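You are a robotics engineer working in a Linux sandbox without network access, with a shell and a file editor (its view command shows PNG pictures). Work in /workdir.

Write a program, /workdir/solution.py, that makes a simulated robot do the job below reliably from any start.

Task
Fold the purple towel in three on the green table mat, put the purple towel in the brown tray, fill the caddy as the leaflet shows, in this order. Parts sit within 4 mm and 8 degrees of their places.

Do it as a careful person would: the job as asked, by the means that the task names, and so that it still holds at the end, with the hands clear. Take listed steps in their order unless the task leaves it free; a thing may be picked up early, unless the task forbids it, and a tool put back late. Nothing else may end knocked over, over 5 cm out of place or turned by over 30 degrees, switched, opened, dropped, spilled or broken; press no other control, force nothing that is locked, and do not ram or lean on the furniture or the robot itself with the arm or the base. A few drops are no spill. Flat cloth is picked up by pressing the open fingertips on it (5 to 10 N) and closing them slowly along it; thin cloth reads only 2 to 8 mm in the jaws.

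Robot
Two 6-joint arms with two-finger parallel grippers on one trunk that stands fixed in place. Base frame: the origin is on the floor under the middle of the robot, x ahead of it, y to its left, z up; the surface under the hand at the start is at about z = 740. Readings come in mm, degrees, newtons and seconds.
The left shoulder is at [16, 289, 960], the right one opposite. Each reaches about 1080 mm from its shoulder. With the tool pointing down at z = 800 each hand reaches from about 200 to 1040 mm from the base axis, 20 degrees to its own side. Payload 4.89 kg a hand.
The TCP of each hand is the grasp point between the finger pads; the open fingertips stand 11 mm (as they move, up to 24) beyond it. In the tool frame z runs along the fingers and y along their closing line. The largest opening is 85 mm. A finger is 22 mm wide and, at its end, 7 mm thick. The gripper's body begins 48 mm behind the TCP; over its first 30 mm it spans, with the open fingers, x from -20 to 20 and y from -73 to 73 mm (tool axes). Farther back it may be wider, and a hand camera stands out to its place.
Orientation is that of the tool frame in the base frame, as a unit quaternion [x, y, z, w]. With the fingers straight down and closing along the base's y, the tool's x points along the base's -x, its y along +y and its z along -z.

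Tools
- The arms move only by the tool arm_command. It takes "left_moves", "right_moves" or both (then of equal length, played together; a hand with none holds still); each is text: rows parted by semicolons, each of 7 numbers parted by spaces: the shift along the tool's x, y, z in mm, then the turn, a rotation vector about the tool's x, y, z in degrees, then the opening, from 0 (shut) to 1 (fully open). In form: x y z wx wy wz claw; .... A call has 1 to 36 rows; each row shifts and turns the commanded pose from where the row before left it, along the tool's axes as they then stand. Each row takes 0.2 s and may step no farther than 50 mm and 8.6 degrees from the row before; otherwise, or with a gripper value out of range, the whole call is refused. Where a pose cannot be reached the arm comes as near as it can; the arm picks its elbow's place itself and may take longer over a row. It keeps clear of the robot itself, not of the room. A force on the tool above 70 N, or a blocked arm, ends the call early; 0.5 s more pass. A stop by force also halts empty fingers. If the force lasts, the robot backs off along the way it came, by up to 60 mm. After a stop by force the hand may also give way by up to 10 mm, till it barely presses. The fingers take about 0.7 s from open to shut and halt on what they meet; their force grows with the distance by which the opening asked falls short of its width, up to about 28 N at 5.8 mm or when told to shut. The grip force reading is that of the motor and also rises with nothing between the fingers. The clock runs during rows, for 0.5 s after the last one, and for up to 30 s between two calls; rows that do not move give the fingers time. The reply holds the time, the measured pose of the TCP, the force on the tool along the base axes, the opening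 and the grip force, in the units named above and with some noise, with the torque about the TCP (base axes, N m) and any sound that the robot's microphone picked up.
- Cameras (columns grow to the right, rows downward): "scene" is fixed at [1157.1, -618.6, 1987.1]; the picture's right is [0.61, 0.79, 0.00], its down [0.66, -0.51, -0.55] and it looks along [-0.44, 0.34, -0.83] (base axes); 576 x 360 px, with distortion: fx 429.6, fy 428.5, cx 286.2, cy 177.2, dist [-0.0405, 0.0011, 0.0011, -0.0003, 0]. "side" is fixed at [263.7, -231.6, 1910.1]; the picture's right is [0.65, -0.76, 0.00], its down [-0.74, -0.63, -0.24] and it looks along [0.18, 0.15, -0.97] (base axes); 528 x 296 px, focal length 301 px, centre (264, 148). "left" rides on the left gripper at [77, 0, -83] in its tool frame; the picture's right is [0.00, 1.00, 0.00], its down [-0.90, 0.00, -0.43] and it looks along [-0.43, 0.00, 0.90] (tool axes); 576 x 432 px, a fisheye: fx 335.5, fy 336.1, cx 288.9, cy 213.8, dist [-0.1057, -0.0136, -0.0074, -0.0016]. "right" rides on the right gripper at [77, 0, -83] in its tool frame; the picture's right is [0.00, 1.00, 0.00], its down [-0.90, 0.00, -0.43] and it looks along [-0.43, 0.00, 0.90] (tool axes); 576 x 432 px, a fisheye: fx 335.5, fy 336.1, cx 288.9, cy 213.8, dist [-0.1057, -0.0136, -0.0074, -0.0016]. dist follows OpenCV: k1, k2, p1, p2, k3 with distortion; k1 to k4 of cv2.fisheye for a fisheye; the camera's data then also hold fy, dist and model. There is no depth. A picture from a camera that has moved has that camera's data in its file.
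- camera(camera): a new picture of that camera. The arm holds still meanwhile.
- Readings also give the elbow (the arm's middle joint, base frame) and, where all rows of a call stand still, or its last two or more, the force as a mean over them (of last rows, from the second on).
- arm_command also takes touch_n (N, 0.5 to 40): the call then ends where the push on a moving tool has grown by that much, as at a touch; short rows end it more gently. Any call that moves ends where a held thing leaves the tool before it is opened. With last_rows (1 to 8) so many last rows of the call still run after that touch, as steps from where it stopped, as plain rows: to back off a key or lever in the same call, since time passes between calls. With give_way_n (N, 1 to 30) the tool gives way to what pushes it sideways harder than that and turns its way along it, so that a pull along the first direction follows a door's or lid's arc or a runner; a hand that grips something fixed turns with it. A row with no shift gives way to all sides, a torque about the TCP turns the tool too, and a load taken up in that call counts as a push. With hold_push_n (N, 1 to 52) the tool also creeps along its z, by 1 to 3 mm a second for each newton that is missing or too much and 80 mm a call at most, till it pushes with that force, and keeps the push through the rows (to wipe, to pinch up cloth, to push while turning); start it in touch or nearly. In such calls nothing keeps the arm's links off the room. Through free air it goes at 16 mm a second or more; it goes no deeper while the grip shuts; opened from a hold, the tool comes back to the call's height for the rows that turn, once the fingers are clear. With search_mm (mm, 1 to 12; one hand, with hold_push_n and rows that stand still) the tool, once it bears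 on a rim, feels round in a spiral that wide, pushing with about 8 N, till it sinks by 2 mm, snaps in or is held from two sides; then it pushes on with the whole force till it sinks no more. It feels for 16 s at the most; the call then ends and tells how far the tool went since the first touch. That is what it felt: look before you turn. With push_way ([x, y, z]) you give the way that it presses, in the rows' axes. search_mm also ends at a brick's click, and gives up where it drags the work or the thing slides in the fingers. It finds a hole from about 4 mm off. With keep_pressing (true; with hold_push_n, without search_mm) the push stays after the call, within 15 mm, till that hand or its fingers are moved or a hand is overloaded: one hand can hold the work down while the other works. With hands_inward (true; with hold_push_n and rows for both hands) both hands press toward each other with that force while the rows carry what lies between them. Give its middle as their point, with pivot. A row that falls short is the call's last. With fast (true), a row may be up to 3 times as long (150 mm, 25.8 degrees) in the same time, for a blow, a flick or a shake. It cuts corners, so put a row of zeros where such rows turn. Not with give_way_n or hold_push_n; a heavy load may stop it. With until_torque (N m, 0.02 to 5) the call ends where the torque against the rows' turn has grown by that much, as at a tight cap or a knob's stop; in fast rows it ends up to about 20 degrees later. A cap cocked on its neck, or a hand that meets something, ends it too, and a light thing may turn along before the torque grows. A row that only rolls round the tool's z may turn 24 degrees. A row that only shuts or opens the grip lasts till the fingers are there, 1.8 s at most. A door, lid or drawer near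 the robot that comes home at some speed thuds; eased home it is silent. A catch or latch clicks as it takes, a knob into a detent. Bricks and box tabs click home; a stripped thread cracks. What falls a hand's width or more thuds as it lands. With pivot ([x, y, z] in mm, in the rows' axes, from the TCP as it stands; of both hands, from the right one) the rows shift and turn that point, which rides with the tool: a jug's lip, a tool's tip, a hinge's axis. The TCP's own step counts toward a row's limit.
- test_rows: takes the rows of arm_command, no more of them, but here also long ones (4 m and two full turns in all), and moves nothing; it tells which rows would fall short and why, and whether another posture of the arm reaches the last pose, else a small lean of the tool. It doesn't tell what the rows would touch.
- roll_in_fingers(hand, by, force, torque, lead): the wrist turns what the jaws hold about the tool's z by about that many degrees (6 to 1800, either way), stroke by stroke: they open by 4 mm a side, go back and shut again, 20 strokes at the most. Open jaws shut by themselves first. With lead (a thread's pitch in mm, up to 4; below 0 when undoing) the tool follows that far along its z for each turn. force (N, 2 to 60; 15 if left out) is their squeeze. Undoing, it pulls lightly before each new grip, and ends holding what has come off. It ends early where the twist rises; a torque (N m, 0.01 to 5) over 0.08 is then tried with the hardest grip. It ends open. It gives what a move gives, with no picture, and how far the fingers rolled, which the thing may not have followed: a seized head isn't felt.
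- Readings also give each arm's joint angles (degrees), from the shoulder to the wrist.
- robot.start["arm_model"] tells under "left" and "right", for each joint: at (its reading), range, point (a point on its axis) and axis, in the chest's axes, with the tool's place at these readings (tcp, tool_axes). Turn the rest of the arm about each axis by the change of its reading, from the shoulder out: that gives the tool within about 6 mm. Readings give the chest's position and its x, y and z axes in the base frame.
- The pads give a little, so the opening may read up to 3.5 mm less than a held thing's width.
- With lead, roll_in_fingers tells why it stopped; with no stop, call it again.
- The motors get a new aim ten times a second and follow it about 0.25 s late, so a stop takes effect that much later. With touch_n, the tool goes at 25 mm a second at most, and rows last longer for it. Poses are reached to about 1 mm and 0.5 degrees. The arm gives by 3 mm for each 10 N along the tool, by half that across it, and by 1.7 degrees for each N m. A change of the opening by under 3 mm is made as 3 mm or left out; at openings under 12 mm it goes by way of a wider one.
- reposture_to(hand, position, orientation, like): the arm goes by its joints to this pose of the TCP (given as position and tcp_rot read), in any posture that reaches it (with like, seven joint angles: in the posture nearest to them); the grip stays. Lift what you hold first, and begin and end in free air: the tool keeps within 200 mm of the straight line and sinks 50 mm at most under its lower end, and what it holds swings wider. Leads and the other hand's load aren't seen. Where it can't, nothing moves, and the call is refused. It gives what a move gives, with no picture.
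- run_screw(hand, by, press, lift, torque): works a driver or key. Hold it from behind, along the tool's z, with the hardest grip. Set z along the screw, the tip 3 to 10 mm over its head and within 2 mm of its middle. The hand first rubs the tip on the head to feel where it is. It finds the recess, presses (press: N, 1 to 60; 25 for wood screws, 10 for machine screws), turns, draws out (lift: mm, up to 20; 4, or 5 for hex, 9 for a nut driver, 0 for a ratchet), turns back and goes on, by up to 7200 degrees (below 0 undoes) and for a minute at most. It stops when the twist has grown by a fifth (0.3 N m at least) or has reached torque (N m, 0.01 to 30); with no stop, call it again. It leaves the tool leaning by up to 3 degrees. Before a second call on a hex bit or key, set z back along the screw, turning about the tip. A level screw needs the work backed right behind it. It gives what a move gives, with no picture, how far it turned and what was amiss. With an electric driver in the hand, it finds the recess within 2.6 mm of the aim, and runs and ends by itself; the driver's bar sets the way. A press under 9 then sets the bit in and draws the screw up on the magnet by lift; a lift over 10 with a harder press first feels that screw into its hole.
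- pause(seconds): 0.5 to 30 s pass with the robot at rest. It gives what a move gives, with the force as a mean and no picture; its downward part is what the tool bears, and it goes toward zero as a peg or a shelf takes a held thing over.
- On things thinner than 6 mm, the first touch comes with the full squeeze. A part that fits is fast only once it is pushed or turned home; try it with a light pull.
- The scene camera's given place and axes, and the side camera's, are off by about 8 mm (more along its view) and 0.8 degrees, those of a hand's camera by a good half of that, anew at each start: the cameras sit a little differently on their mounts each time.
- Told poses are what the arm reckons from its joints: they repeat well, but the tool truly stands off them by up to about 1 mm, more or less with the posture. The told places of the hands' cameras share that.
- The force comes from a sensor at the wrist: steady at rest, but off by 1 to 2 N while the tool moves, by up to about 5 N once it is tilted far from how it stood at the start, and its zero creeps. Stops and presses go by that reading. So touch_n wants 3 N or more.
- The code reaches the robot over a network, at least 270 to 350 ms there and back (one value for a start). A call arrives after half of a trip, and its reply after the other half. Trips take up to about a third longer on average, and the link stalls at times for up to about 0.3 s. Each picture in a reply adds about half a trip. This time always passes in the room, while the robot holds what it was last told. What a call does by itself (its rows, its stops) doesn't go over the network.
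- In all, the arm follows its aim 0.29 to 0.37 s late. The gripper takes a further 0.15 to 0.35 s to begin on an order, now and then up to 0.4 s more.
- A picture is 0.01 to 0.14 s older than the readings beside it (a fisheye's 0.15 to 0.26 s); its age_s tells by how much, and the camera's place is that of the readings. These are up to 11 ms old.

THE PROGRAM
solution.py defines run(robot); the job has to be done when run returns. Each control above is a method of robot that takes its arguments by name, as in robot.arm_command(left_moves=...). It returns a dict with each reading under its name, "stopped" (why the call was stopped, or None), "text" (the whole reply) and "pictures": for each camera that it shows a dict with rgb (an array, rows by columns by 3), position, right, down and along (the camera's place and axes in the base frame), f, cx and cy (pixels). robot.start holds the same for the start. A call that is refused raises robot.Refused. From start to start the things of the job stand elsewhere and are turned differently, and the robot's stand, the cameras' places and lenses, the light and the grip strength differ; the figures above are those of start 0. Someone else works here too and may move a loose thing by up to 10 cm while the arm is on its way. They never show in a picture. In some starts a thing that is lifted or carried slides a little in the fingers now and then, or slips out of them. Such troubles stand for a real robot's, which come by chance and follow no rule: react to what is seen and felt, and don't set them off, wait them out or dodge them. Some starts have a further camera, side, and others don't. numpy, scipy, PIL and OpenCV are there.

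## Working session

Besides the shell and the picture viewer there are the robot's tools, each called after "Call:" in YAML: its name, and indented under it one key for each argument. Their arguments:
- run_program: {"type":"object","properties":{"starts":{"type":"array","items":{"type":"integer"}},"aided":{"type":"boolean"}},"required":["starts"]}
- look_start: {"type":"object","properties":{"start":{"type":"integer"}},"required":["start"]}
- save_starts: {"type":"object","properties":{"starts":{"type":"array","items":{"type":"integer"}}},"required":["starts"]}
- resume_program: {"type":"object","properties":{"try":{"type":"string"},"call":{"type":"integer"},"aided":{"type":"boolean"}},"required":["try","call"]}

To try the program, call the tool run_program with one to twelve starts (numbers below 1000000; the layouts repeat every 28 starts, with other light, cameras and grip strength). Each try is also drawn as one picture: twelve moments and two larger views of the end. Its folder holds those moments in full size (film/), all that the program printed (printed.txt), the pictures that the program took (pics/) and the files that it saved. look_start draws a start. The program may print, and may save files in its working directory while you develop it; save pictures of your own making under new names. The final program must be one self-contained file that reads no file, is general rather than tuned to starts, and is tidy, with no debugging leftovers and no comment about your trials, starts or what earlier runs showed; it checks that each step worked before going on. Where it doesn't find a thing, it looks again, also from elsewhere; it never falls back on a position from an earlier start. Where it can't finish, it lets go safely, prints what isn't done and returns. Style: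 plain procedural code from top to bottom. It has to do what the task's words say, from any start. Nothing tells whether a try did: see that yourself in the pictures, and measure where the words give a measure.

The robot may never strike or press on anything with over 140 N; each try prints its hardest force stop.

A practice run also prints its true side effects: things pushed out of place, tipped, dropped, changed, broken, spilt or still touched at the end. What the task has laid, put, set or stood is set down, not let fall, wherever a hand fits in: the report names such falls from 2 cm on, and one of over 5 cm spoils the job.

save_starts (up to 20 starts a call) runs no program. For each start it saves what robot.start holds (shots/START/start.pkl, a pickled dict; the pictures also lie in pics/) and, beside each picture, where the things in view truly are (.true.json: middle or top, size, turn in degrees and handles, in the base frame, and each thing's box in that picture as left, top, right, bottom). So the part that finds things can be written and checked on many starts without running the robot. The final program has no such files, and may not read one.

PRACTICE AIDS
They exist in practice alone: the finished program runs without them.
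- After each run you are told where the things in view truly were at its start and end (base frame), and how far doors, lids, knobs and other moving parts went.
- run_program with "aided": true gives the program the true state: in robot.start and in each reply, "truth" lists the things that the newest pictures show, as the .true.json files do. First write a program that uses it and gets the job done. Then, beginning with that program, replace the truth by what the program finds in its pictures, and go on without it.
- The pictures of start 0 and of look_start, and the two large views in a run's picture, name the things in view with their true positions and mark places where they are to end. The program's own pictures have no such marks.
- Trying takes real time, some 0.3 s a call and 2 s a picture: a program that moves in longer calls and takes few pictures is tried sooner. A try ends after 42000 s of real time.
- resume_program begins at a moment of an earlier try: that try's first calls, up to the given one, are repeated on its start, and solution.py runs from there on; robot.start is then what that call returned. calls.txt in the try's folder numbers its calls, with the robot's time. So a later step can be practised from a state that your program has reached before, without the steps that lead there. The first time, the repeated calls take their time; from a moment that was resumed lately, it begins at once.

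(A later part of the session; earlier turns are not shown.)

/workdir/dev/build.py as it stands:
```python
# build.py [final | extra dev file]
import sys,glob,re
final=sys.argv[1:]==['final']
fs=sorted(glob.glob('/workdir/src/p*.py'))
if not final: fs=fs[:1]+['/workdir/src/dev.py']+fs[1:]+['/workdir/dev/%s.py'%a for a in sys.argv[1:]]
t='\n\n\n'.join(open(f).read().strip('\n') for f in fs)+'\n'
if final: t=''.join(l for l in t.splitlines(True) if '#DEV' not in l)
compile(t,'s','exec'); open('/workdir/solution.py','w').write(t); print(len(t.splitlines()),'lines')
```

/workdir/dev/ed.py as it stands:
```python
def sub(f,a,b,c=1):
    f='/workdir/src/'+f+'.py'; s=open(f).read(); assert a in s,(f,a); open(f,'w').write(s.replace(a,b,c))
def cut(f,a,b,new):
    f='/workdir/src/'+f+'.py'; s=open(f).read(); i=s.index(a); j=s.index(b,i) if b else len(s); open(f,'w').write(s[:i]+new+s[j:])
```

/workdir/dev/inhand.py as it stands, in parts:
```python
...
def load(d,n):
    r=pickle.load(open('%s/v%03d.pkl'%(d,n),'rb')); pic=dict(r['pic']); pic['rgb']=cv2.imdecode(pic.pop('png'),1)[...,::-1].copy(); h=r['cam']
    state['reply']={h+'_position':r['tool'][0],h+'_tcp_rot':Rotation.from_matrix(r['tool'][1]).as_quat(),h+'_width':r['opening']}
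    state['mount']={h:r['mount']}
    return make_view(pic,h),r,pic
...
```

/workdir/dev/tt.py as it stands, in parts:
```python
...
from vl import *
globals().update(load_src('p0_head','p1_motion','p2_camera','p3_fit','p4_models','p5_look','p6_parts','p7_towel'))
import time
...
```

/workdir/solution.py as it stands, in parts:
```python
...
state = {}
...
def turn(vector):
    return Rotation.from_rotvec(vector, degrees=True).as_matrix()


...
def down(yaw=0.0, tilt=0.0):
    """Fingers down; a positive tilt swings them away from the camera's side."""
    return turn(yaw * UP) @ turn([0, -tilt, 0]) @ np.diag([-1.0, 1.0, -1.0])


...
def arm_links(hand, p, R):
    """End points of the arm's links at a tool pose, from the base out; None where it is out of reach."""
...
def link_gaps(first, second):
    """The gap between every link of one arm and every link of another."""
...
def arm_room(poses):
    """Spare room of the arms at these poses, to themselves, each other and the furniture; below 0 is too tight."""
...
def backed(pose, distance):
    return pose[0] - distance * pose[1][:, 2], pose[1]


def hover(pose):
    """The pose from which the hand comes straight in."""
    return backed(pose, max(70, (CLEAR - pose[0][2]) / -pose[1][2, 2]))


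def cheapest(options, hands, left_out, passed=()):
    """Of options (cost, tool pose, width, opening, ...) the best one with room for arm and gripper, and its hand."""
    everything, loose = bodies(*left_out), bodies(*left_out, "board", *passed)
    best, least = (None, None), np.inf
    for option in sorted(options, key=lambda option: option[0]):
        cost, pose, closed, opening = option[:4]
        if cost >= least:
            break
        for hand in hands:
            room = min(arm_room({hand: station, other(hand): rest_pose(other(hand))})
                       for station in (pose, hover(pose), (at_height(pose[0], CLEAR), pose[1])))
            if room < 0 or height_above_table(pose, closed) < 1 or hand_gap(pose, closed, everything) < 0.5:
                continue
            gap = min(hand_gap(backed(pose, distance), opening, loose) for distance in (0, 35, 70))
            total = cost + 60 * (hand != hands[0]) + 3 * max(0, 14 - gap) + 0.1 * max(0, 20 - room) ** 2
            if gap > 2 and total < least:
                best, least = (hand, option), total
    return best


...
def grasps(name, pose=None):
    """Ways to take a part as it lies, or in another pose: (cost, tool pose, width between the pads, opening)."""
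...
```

Call:
resume_program:
  try: "092_start8893"
  call: 294

```text
start 8893: the program ran to its end; ended at 1016 s after 213 calls; force stops 0; side effects: none; picture: runs/096_start8893/film.png
truly, at the start (base frame, mm): purple towel middle [555.0, -59.0, 743.0], its own corners [[399.0, -283.0, 744.0], [697.0, -284.0, 746.0], [705.0, 156.0, 745.0], [406.0, 159.0, 743.0]], 100% lying open; green table mat top [555.0, -60.0, 740.0], turned -90.0 degrees; tray top [552.0, -415.0, 745.0], turned -86.0 degrees; white soap caddy middle [667.0, 256.0, 759.0], turned -71.0 degrees; slatted drainer middle [388.0, 290.0, 756.0], turned -68.0 degrees; pink soap middle [455.0, 130.0, 755.0], turned -31.0 degrees; small orange bottle middle [495.0, 301.0, 784.0], turned -54.0 degrees; small green bottle middle [550.0, 154.0, 781.0], turned -134.0 degrees; small blue bottle middle [529.0, 417.0, 753.0], turned -179.0 degrees; caddy board middle [540.0, 285.0, 744.0], turned -90.0 degrees; brown tray middle [552.0, -415.0, 754.0], turned -86.0 degrees; green linen box middle [711.0, 466.0, 775.0], turned -91.0 degrees; leaflet middle [927.0, -27.0, 873.0], turned -81.0 degrees
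truly, at the end (base frame, mm): purple towel middle [550.0, -414.0, 758.0], its own corners [[390.0, -362.0, 748.0], [682.0, -334.0, 780.0], [695.0, -466.0, 757.0], [425.0, -468.0, 754.0]], 33% lying open; green table mat top [555.0, -60.0, 740.0], turned -90.0 degrees; tray top [552.0, -415.0, 745.0], turned -86.0 degrees; white soap caddy middle [667.0, 256.0, 759.0], turned -71.0 degrees; slatted drainer middle [644.0, 248.0, 765.0], turned -71.0 degrees; pink soap middle [645.0, 248.0, 782.0], turned -70.0 degrees; small orange bottle middle [684.0, 310.0, 793.0], turned -95.0 degrees; small green bottle middle [699.0, 267.0, 793.0], turned -127.0 degrees; small blue bottle middle [714.0, 225.0, 793.0], turned 89.0 degrees; brown tray middle [552.0, -415.0, 754.0], turned -86.0 degrees; caddy board middle [540.0, 285.0, 744.0], turned -90.0 degrees; green linen box middle [711.0, 466.0, 775.0], turned -91.0 degrees; banded pack of pillowcases middle [478.0, -836.0, 967.0], turned 179.0 degrees; banded pack of pillowcases middle [478.0, -836.0, 932.0], turned -178.0 degrees; banded pack of pillowcases middle [478.0, -836.0, 897.0], turned -178.0 degrees
filled
```

```bash
cd /workdir && python3 dev/build.py final && cmp solution.py /tmp/solution_094.py && echo same; grep -E "PICK|PLACE|found (blue|orange)|FAILED|last look|set down|in hand|home\?" runs/096_start8893/log.txt | cut -c1-150
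```

```text
1649 lines
same
   found blue [581.4 436.1 753.3] tilt 90.93 yaw -33.39
   found orange [495.1 301.4 785.1] tilt 0.19 yaw 2.11
PICK blue left (np.float64(289.7464833559983), array([ 0.2,  0.1, -1. ]), np.float64(19.33104194997838), (72, 85))
   found blue [581.4 435.9 753.8] tilt 90.26 yaw -104.27
   last look 0.88 [-0.6 -0.2  0. ]
PLACE blue False [453.4 202.9 761.2] [ 0.2  0.1 -1. ] 30.0
   in hand 0.74 [ 0.1 -0.2  1.8] [-0.  0. -0.]
   set down True -0.57
   found blue [435.9 233.  761.3] tilt 89.85 yaw 79.1
PICK blue left (np.float64(20.957567585650757), array([ 0.3, -0.6, -0.7]), np.float64(-59.469594820634484), (26, 48))
   found blue [435.7 232.8 761.1] tilt 90.13 yaw -41.45
GRASP FAILED False 47.9
PICK blue left (np.float64(29.037811690749972), array([ 0.3, -0.6, -0.7]), np.float64(120.47264613437464), (26, 48))
   found blue [435.5 233.  761.1] tilt 91.02 yaw -45.82
GRASP FAILED False 47.9
PICK blue left (np.float64(110.4893158695551), array([ 0.3, -0.6, -0.7]), np.float64(-59.6892964819591), (26, 48))
   found blue [435.6 232.7 760.5] tilt 89.85 yaw 35.01
GRASP FAILED False 47.9
PICK blue left (np.float64(118.93459058091537), array([ 0.3, -0.6, -0.7]), np.float64(120.3416164291685), (26, 48))
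   found blue [435.5 233.3 761. ] tilt 90.96 yaw -39.24
GRASP FAILED False 47.9
PICK blue left (np.float64(200.20632437814575), array([ 0.3, -0.6, -0.7]), np.float64(-59.72143377216557), (26, 48))
   found blue [435.6 232.8 761.4] tilt 90.1 yaw 24.25
GRASP FAILED False 47.9
PICK blue left (np.float64(208.70123721852215), array([ 0.3, -0.6, -0.7]), np.float64(120.24161948291025), (26, 48))
   found blue [435.5 233.4 761.1] tilt 90.93 yaw -54.59
GRASP FAILED False 47.9
PICK blue left (np.float64(275.63004379960773), array([ 0., -0., -1.]), np.float64(30.37554749509637), (72, 85))
   found blue [435.8 233.5 761.3] tilt 89.98 yaw -153.03
   last look 0.96 [-0.2 -0.4  0. ]
PLACE blue False [422.8 211.1 761.2] [-0.  0. -1.] -0.0
   in hand 0.82 [ 0.  -0.1  0.9] [ 0. -0.  0.]
   set down True 0.32
   found blue [422.  246.9 761.4] tilt 89.9 yaw 15.77
PICK blue left (np.float64(33.405264591709624), array([-0. , -0.8, -0.6]), np.float64(-90.0658073963703), (26, 48))
   found blue [421.6 246.8 761.3] tilt 90.64 yaw -141.59
   last look 0.8 [-0.1 -0.3  0. ]
PLACE blue False [422.8 246.4 748.2] [-0.3  0.6 -0.8] -60.81
   in hand 0.69 [ 0.  -0.   0.2] [ 0.   0.3 -0. ]
   set down True -0.2
   found blue [422.2 247.2 783.7] tilt 0.14 yaw 0.29
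PICK blue left (np.float64(8.22324574549594), array([ 0.,  0., -1.]), np.float64(-14.709428181300758), (26, 48))
   found blue [422.2 247.2 783.1] tilt 0.19 yaw -0.64
   last look 0.73 [ 0.1 -0.3  0. ]
PLACE blue True [713.9 225.2 757.5] [-0. -0. -1.] -55.45
   in hand 0.62 [-0.3 -0.1 -1.2] [ 0.  -0.4 -0. ]
   set down True -0.12
   home? blue 0.88 [-0.  -1.1 -0.5] [0.1 0.  0. ]
   home? green 0.92 [ 0.5 -0.9 -0.1] [0.2 0.  0. ]
   home? soap 0.92 [ 0.6  1.3 -0.4] [0.  0.3 0.1]
PICK orange left (np.float64(8.368483785001088), array([-0.,  0., -1.]), np.float64(-12.89395268748641), (26, 48))
   found orange [495.2 301.  783.8] tilt 0.26 yaw 59.21
   last look 0.99 [ 0.1 -0.   0. ]
PLACE orange True [684.  309.8 757.5] [-0. -0. -1.] -55.72
   in hand 0.78 [-0.3 -0.1 -0.5] [-0.  -0.5 -0. ]
   set down True -0.59
   home? blue 0.95 [ 0.1 -1.1 -0.5] [0.1 0.1 0. ]
   home? green 0.86 [ 0.7 -0.7 -0.5] [0.2 0.  0. ]
   home? orange 0.86 [ 0.  -1.4 -0.2] [ 0.2 -0.  -0. ]
   home? soap 0.92 [ 0.7  1.3 -1. ] [-0.2  0.4  0.3]
```

```bash
cd /workdir && grep -n "GRASP FAILED" runs/096_start8893/log.txt | head -3; awk '/found blue \[435.9 233/{f=1} f{print; n++} n>36{exit}' runs/096_start8893/log.txt | cut -c1-330; grep -l "GRASP FAILED" runs/0[5-9]*/log.txt 2>/dev/null | wc -l;  grep -B2 "GRASP FAILED" runs/0[6-9]*/log.txt | grep -E "blocked|NO WAY" | cut -c1-260 | head -20
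```

```text
87:GRASP FAILED False 47.9
104:GRASP FAILED False 47.9
121:GRASP FAILED False 47.9
   found blue [435.9 233.  761.3] tilt 89.85 yaw 79.1
   t=681.1 l [679.5 247.8 917. ] e [-0.  -0.2 -1. ] F [0.4 1.  0.7] w 85.0   
   view 15 left [0.01]
   t=685.8 l [686.2 267.4 916.8] e [-0.5 -0.3 -1.2] F [0.3 0.4 0. ] w 85.0   
   view 16 left [0.04]
   caddy again 0.78 [ 0.1 -0.  -0. ]
   found caddy [667.  256.2 760.4] tilt 1.52 yaw -70.57
PICK blue left (np.float64(20.957567585650757), array([ 0.3, -0.6, -0.7]), np.float64(-59.469594820634484), (26, 48))
   t=690.7 l [484.9 148.9 874.7] e [-0.3 -0.6 -0.3] F [-0.3  0.1  0. ] w 85.0   
   view 17 left [0.02]
   t=693.5 l [445.9 216.1 875.4] e [-0.   0.   0.4] F [0.5 0.5 0.6] w 85.0   
   view 18 left [0.01]
   detect blue [(0.36, 1.0), (0.42, 0.9), (0.34, 0.76), (0.39, 0.71), (0.93, 1.0), (0.47, 0.87), (0.94, 0.84), (0.92, 0.95)]
   found blue [435.7 232.8 761.1] tilt 90.13 yaw -41.45
   t=696.7 l [385.2 318.  875. ] e [-0.  -0.6  0. ] F [1.  0.3 1.2] w 47.9   
   t=697.8 l [387.3 314.  869.6] e [-24.3  40.2  52.1] F [0.8 0.8 1.4] w 47.9  the arm was blocked or fell short ["left hand out of reach, approached as far as the arm can: row 1 (row 1: the arm would meet the robot's body; short by 9.0 mm and 0.0 degrees)"]
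GRASP FAILED False 47.9
   t=702.0 l [363.7 354.9 922.3] e [-0.1  0.3  0.7] F [0.9 0.  1. ] w 47.9   
   t=704.8 l [679.8 248.3 918.3] e [0.2 0.3 0.3] F [0.2 0.7 0.8] w 85.0   
   view 19 left [0.01]
   t=709.5 l [687.  268.3 918.6] e [0.2 0.6 0.6] F [-0.1  0.4  0.1] w 85.0   
   view 20 left [0.0]
   caddy again 0.79 [-0.1  0.2 -0. ]
   found caddy [666.9 256.4 760.4] tilt 1.52 yaw -70.6
PICK blue left (np.float64(29.037811690749972), array([ 0.3, -0.6, -0.7]), np.float64(120.47264613437464), (26, 48))
   t=713.9 l [387.5 314.9 875. ] e [ 0.2 -0.3  0. ] F [1.  0.7 0.9] w 85.0   
   view 21 left [0.01]
   t=716.6 l [426.9 248.4 875.6] e [ 0.4 -0.   0.6] F [0.2 0.8 0.3] w 85.0   
   view 22 left [0.0]
   detect blue [(0.44, 1.0), (0.4, 0.88), (0.38, 0.84), (0.47, 0.67), (0.86, 1.0), (0.44, 0.82), (0.86, 0.6), (0.85, 0.95)]
   found blue [435.5 233.  761.1] tilt 91.02 yaw -45.82
   t=720.2 l [383.4 321.3 875.2] e [-0.2 -0.5  0.2] F [0.8 0.1 1.3] w 47.9   
   t=721.3 l [385.5 318.9 872. ] e [-25.6  44.1  55.2] F [0.7 0.3 1.4] w 47.9  the arm was blocked or fell short ["left hand out of reach, approached as far as the arm can: row 1 (row 1: the arm would meet the robot's body; short by 12.0 mm and 0.0 degrees)"]
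GRASP FAILED False 47.9
   t=725.3 l [360.2 360.3 922.9] e [-0.8  0.5 -0.5] F [0.8 0.3 1.2] w 47.9   
   t=728.9 l [685.6 267.3 918.8] e [-1.1 -0.6  0.8] F [-0.5  1.   0. ] w 85.0   
   view 23 left [0.01]
11
runs/070_start500008/log.txt-   t=231.9 l [398.4 339.5 845.6] e [-16.5  29.   37. ] F [-0.5 -0.7 -0.4] w 74.1  the arm was blocked or fell short ["left hand out of reach, approached as far as the arm can: row 3 (row 3: the arm would meet the robot's body; shor
runs/070_start500008/log.txt-   t=247.1 l [394.8 342.7 850.1] e [-19.6  32.   41.5] F [-1.2 -0.6  0. ] w 74.1  the arm was blocked or fell short ["left hand out of reach, approached as far as the arm can: row 3 (row 3: the arm would meet the robot's body; shor
runs/070_start500008/log.txt-   t=262.3 l [394.2 344.3 849.8] e [-20.  33.  42.] F [-0.9 -0.7 -0.5] w 74.1  the arm was blocked or fell short ["left hand out of reach, approached as far as the arm can: row 3 (row 3: the arm would meet the robot's body; short b
runs/070_start500008/log.txt-   t=278.0 l [398.  338.8 843.5] e [-16.8  27.8  35.1] F [-0.8 -0.8 -1. ] w 74.1  the arm was blocked or fell short ["left hand out of reach, approached as far as the arm can: row 4 (row 4: the arm would meet the robot's body; shor
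runs/070_start500008/log.txt-   t=293.5 l [397.8 340.  846.2] e [-16.9  29.4  38. ] F [-1.4 -0.5 -0.2] w 74.4  the arm was blocked or fell short ["left hand out of reach, approached as far as the arm can: row 3 (row 3: the arm would meet the robot's body; shor
runs/070_start500008/log.txt-   t=308.9 l [395.6 342.5 847.6] e [-19.   31.4  39.7] F [-1.  -0.9 -0.6] w 74.4  the arm was blocked or fell short ["left hand out of reach, approached as far as the arm can: row 3 (row 3: the arm would meet the robot's body; shor
runs/070_start500008/log.txt-   t=324.2 l [396.5 341.  848.2] e [-18.2  30.3  40. ] F [-1.  -0.7 -0.7] w 74.4  the arm was blocked or fell short ["left hand out of reach, approached as far as the arm can: row 3 (row 3: the arm would meet the robot's body; shor
runs/070_start500008/log.txt-   t=339.4 l [396.6 340.5 847.4] e [-18.2  30.2  39. ] F [-1.1 -1.  -0.4] w 74.4  the arm was blocked or fell short ["left hand out of reach, approached as far as the arm can: row 3 (row 3: the arm would meet the robot's body; shor
runs/070_start500008/log.txt-   t=354.8 l [395.6 342.8 847.5] e [-18.8  31.4  39.4] F [-1.1 -0.9 -0.3] w 74.4  the arm was blocked or fell short ["left hand out of reach, approached as far as the arm can: row 3 (row 3: the arm would meet the robot's body; shor
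runs/070_start500008/log.txt-   t=370.0 l [394.5 342.2 850.7] e [-19.9  31.9  42.5] F [-0.6 -0.4 -0.6] w 74.4  the arm was blocked or fell short ["left hand out of reach, approached as far as the arm can: row 3 (row 3: the arm would meet the robot's body; shor
runs/070_start500008/log.txt-   t=385.4 l [396.9 342.  846.1] e [-17.8  30.8  38. ] F [-1.1 -0.7 -0.5] w 74.4  the arm was blocked or fell short ["left hand out of reach, approached as far as the arm can: row 3 (row 3: the arm would meet the robot's body; shor
runs/070_start500008/log.txt-   t=401.3 l [395.2 341.1 849.5] e [-19.6  30.5  40.8] F [-0.4 -0.4 -0.5] w 74.4  the arm was blocked or fell short ["left hand out of reach, approached as far as the arm can: row 3 (row 3: the arm would meet the robot's body; shor
runs/070_start500008/log.txt-   t=416.7 l [397.4 341.2 847.1] e [-17.6  30.4  39. ] F [-0.9 -0.8 -0.6] w 74.4  the arm was blocked or fell short ["left hand out of reach, approached as far as the arm can: row 3 (row 3: the arm would meet the robot's body; shor
runs/070_start500008/log.txt-   t=431.9 l [395.7 341.5 847.6] e [-18.8  30.5  39.3] F [-1.3 -0.7 -0.4] w 74.4  the arm was blocked or fell short ["left hand out of reach, approached as far as the arm can: row 3 (row 3: the arm would meet the robot's body; shor
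runs/070_start500008/log.txt-   t=447.9 l [396.9 340.1 846.6] e [-17.8  29.5  38.3] F [-1.1 -0.6 -0.9] w 74.4  the arm was blocked or fell short ["left hand out of reach, approached as far as the arm can: row 3 (row 3: the arm would meet the robot's body; shor
runs/070_start500008/log.txt-   t=463.4 l [397.8 339.5 844.3] e [-17.1  28.8  35.8] F [-0.1 -0.7 -0.5] w 74.4  the arm was blocked or fell short ["left hand out of reach, approached as far as the arm can: row 3 (row 3: the arm would meet the robot's body; shor
runs/070_start500008/log.txt-   t=478.8 l [394.8 343.6 848.7] e [-19.2  32.4  40.7] F [-0.5 -0.6 -0.7] w 74.4  the arm was blocked or fell short ["left hand out of reach, approached as far as the arm can: row 3 (row 3: the arm would meet the robot's body; shor
runs/070_start500008/log.txt-   t=494.3 l [398.4 339.5 845.1] e [-16.3  28.3  36.6] F [-0.9 -0.7 -0.5] w 74.4  the arm was blocked or fell short ["left hand out of reach, approached as far as the arm can: row 3 (row 3: the arm would meet the robot's body; shor
runs/096_start8893/log.txt-   t=697.8 l [387.3 314.  869.6] e [-24.3  40.2  52.1] F [0.8 0.8 1.4] w 47.9  the arm was blocked or fell short ["left hand out of reach, approached as far as the arm can: row 1 (row 1: the arm would meet the robot's body; short by 
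runs/096_start8893/log.txt-   t=721.3 l [385.5 318.9 872. ] e [-25.6  44.1  55.2] F [0.7 0.3 1.4] w 47.9  the arm was blocked or fell short ["left hand out of reach, approached as far as the arm can: row 1 (row 1: the arm would meet the robot's body; short by 
```

```bash
cd /workdir && cat > /tmp/c2.py <<'E'
import sys,pickle,glob; sys.path.insert(0,'/workdir/dev')
from cover import *
s=pickle.load(open(sorted(glob.glob('/workdir/shots/17/start.pkl'))[0],'rb'))
print(s['chest position'],s['arm_model']['left']['point'][0])
np.set_printoptions(precision=0,suppress=True,linewidth=200)
for p,R in (((387.3,314,869.6),down(-59.5,42)),((385.5,318.9,872),down(120.5,-42)),((411.6,273.8,817.5),down(-59.5,42)),((398.4,339.5,845.6),down(-60,42))):
    L=arm_links('left',np.array(p),R); print(R[:,2]*100,'room',arm_room({'left':(np.array(p),R)})); print(L[3:8].reshape(-1,6))
    g=link_gaps(L,L); print(g[4:,:3].T)
E
python3 /tmp/c2.py solution.py; grep -h "robot's body" runs/*/log.txt | wc -l;  grep -l "robot's body" runs/*/log.txt runs/*/printed.txt; grep -l test_rows dev/*.py
```

```text
[0.3, 0.0, 959.9] [60.0, 420.0, 0.0]
[ 34. -58. -74.] room 0.4097198608021415
[[ -39.  300. 1357.   40.  209. 1357.]
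 [ -52.  315. 1357.  147.  486. 1065.]
 [ 134.  501. 1065.  226.  395. 1065.]
 [ 223.  383. 1067.  313.  460. 1048.]
 [ 298.  465. 1064.  350.  377.  951.]]
[[ 39.  38.  88. 157. 197. 187. 242.]
 [ 55.  51.  46. 104.  93. 126. 141.]
 [ 41.  50.  41. 116. 107. 138. 156.]]
[ 34. -58. -74.] room 2.428381899947226
[[ -43.  291. 1353.   37.  202. 1353.]
 [ -56.  306. 1353.  145.  487. 1069.]
 [ 132.  502. 1069.  225.  398. 1069.]
 [ 223.  386. 1071.  311.  465. 1050.]
 [ 297.  470. 1067.  348.  382.  954.]]
[[ 41.  40.  90. 157. 194. 230. 238.]
 [ 57.  54.  48. 102.  88. 132. 136.]
 [ 41.  52.  44. 114. 102. 146. 151.]]
[ 34. -58. -74.] room -10.68495439958052
[[ 130.  427. 1380.  187.  322. 1380.]
 [ 121.  445. 1380.  181.  478.  994.]
 [ 172.  495.  994.  238.  372.  994.]
 [ 233.  361.  994.  338.  418.  998.]
 [ 323.  425. 1012.  374.  337.  899.]]
[[ 35.  35.  83. 165. 235. 215. 282.]
 [ 42.  38.  28. 135. 156. 176. 211.]
 [ 41.  38.  27. 133. 170. 188. 225.]]
[ 33. -58. -74.] room 6.540568127394067
[[  21.  346. 1378.  104.  259. 1378.]
 [   7.  360. 1378.  159.  504. 1046.]
 [ 145.  519. 1046.  242.  417. 1046.]
 [ 239.  406. 1048.  325.  486. 1023.]
 [ 311.  491. 1040.  362.  403.  927.]]
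[[ 46.  46.  92. 168. 201. 200. 243.]
 [ 59.  56.  49. 119. 108. 147. 156.]
 [ 41.  54.  45. 131. 122. 158. 170.]]
35
runs/007_start15/log.txt
runs/009_start15/log.txt
runs/010_start15/log.txt
runs/012_start15/log.txt
runs/034_start27/log.txt
runs/059_start5/log.txt
runs/069_start1175/log.txt
runs/070_start500008/log.txt
runs/073_start2161/log.txt
runs/090_start5279/log.txt
runs/096_start8893/log.txt
dev/e7.py
```

```bash
cd /workdir && python3 - <<'E'
import sys; sys.path.insert(0,'dev')
from ed import *
sub('p6_parts','for station in (pose, hover(pose), (at_height','for station in (pose, backed(pose, 70), hover(pose), (at_height')
E
python3 dev/build.py final; awk 'length>120' solution.py | wc -l; cat > /tmp/c3.py <<'E'
import sys,pickle,glob,json,importlib.util,numpy as np,warnings
def load(f):
    spec=importlib.util.spec_from_file_location('S',f); S=importlib.util.module_from_spec(spec); spec.loader.exec_module(S); return S
A,B=load('/tmp/solution_091.py'),load('/workdir/solution.py')
NAMES = dict(caddy='white soap caddy', drainer='slatted drainer', soap='pink soap', orange='small orange bottle', green='small green bottle', blue='small blue bottle', board='caddy board', box='green linen box')
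MID = dict(caddy=11, drainer=8, soap=9.5, orange=36, green=36, blue=36, board=4, tray=14, box=35)
UP=A.UP; same=diff=0
for n in range(28):
    T={}
    for f in glob.glob('/workdir/shots/%d/**/*.true.json'%n,recursive=True):
        j=json.load(open(f))
        for t in (j if isinstance(j,list) else j['things']): T[t['name']]=t
    things={}
    for nm,N in NAMES.items():
        if N in T:
            t=T[N]; R=A.turn((t['yaw']+90*(nm in('board','box')))*UP)
            if nm in A.RINGS and t['tilt']>45: R=R@A.turn([90,0,0])
            things[nm]=(np.array(t['centre'])-MID[nm]*R[:,2],R)
    for nm in A.PARTS:
        if nm not in things: continue
        out=[]
        for S in (A,B):
            S.state.update(things=things,home=set(),failed={n:[] for n in S.PARTS},base={'left':np.array([60,420,960.]),'right':np.array([60,-420,960.])}); S.state['table end']=T['green table mat']['top'][1]-600
            h,o=S.cheapest(S.grasps(nm),S.HANDS,[nm]); out.append(o and (h,round(o[0],1),o[2:]))
        if out[0]==out[1]: same+=1
        else: diff+=1; print(n,nm,out)
print(same,diff)
E
python3 /tmp/c3.py; python3 dev/cover.py solution.py 100 lying
```

```text
1649 lines
0
140 0
lying box 96/100 0.3s each [(598, 417, -71), (585, 491, 47), (601, 414, -85), (588, 486, -61)]
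lying caddy 100/100 0.3s each []
```

```bash
cd /workdir && cp -r src /tmp/src_bak_097 && cp solution.py /tmp/solution_097.py && md5sum solution.py && grep -c "DEV" solution.py; ls runs | grep -E "start11[0-9]{3}$" | wc -l
```

```text
f20752053eb8647841f260b58161a054  solution.py
0
0
```

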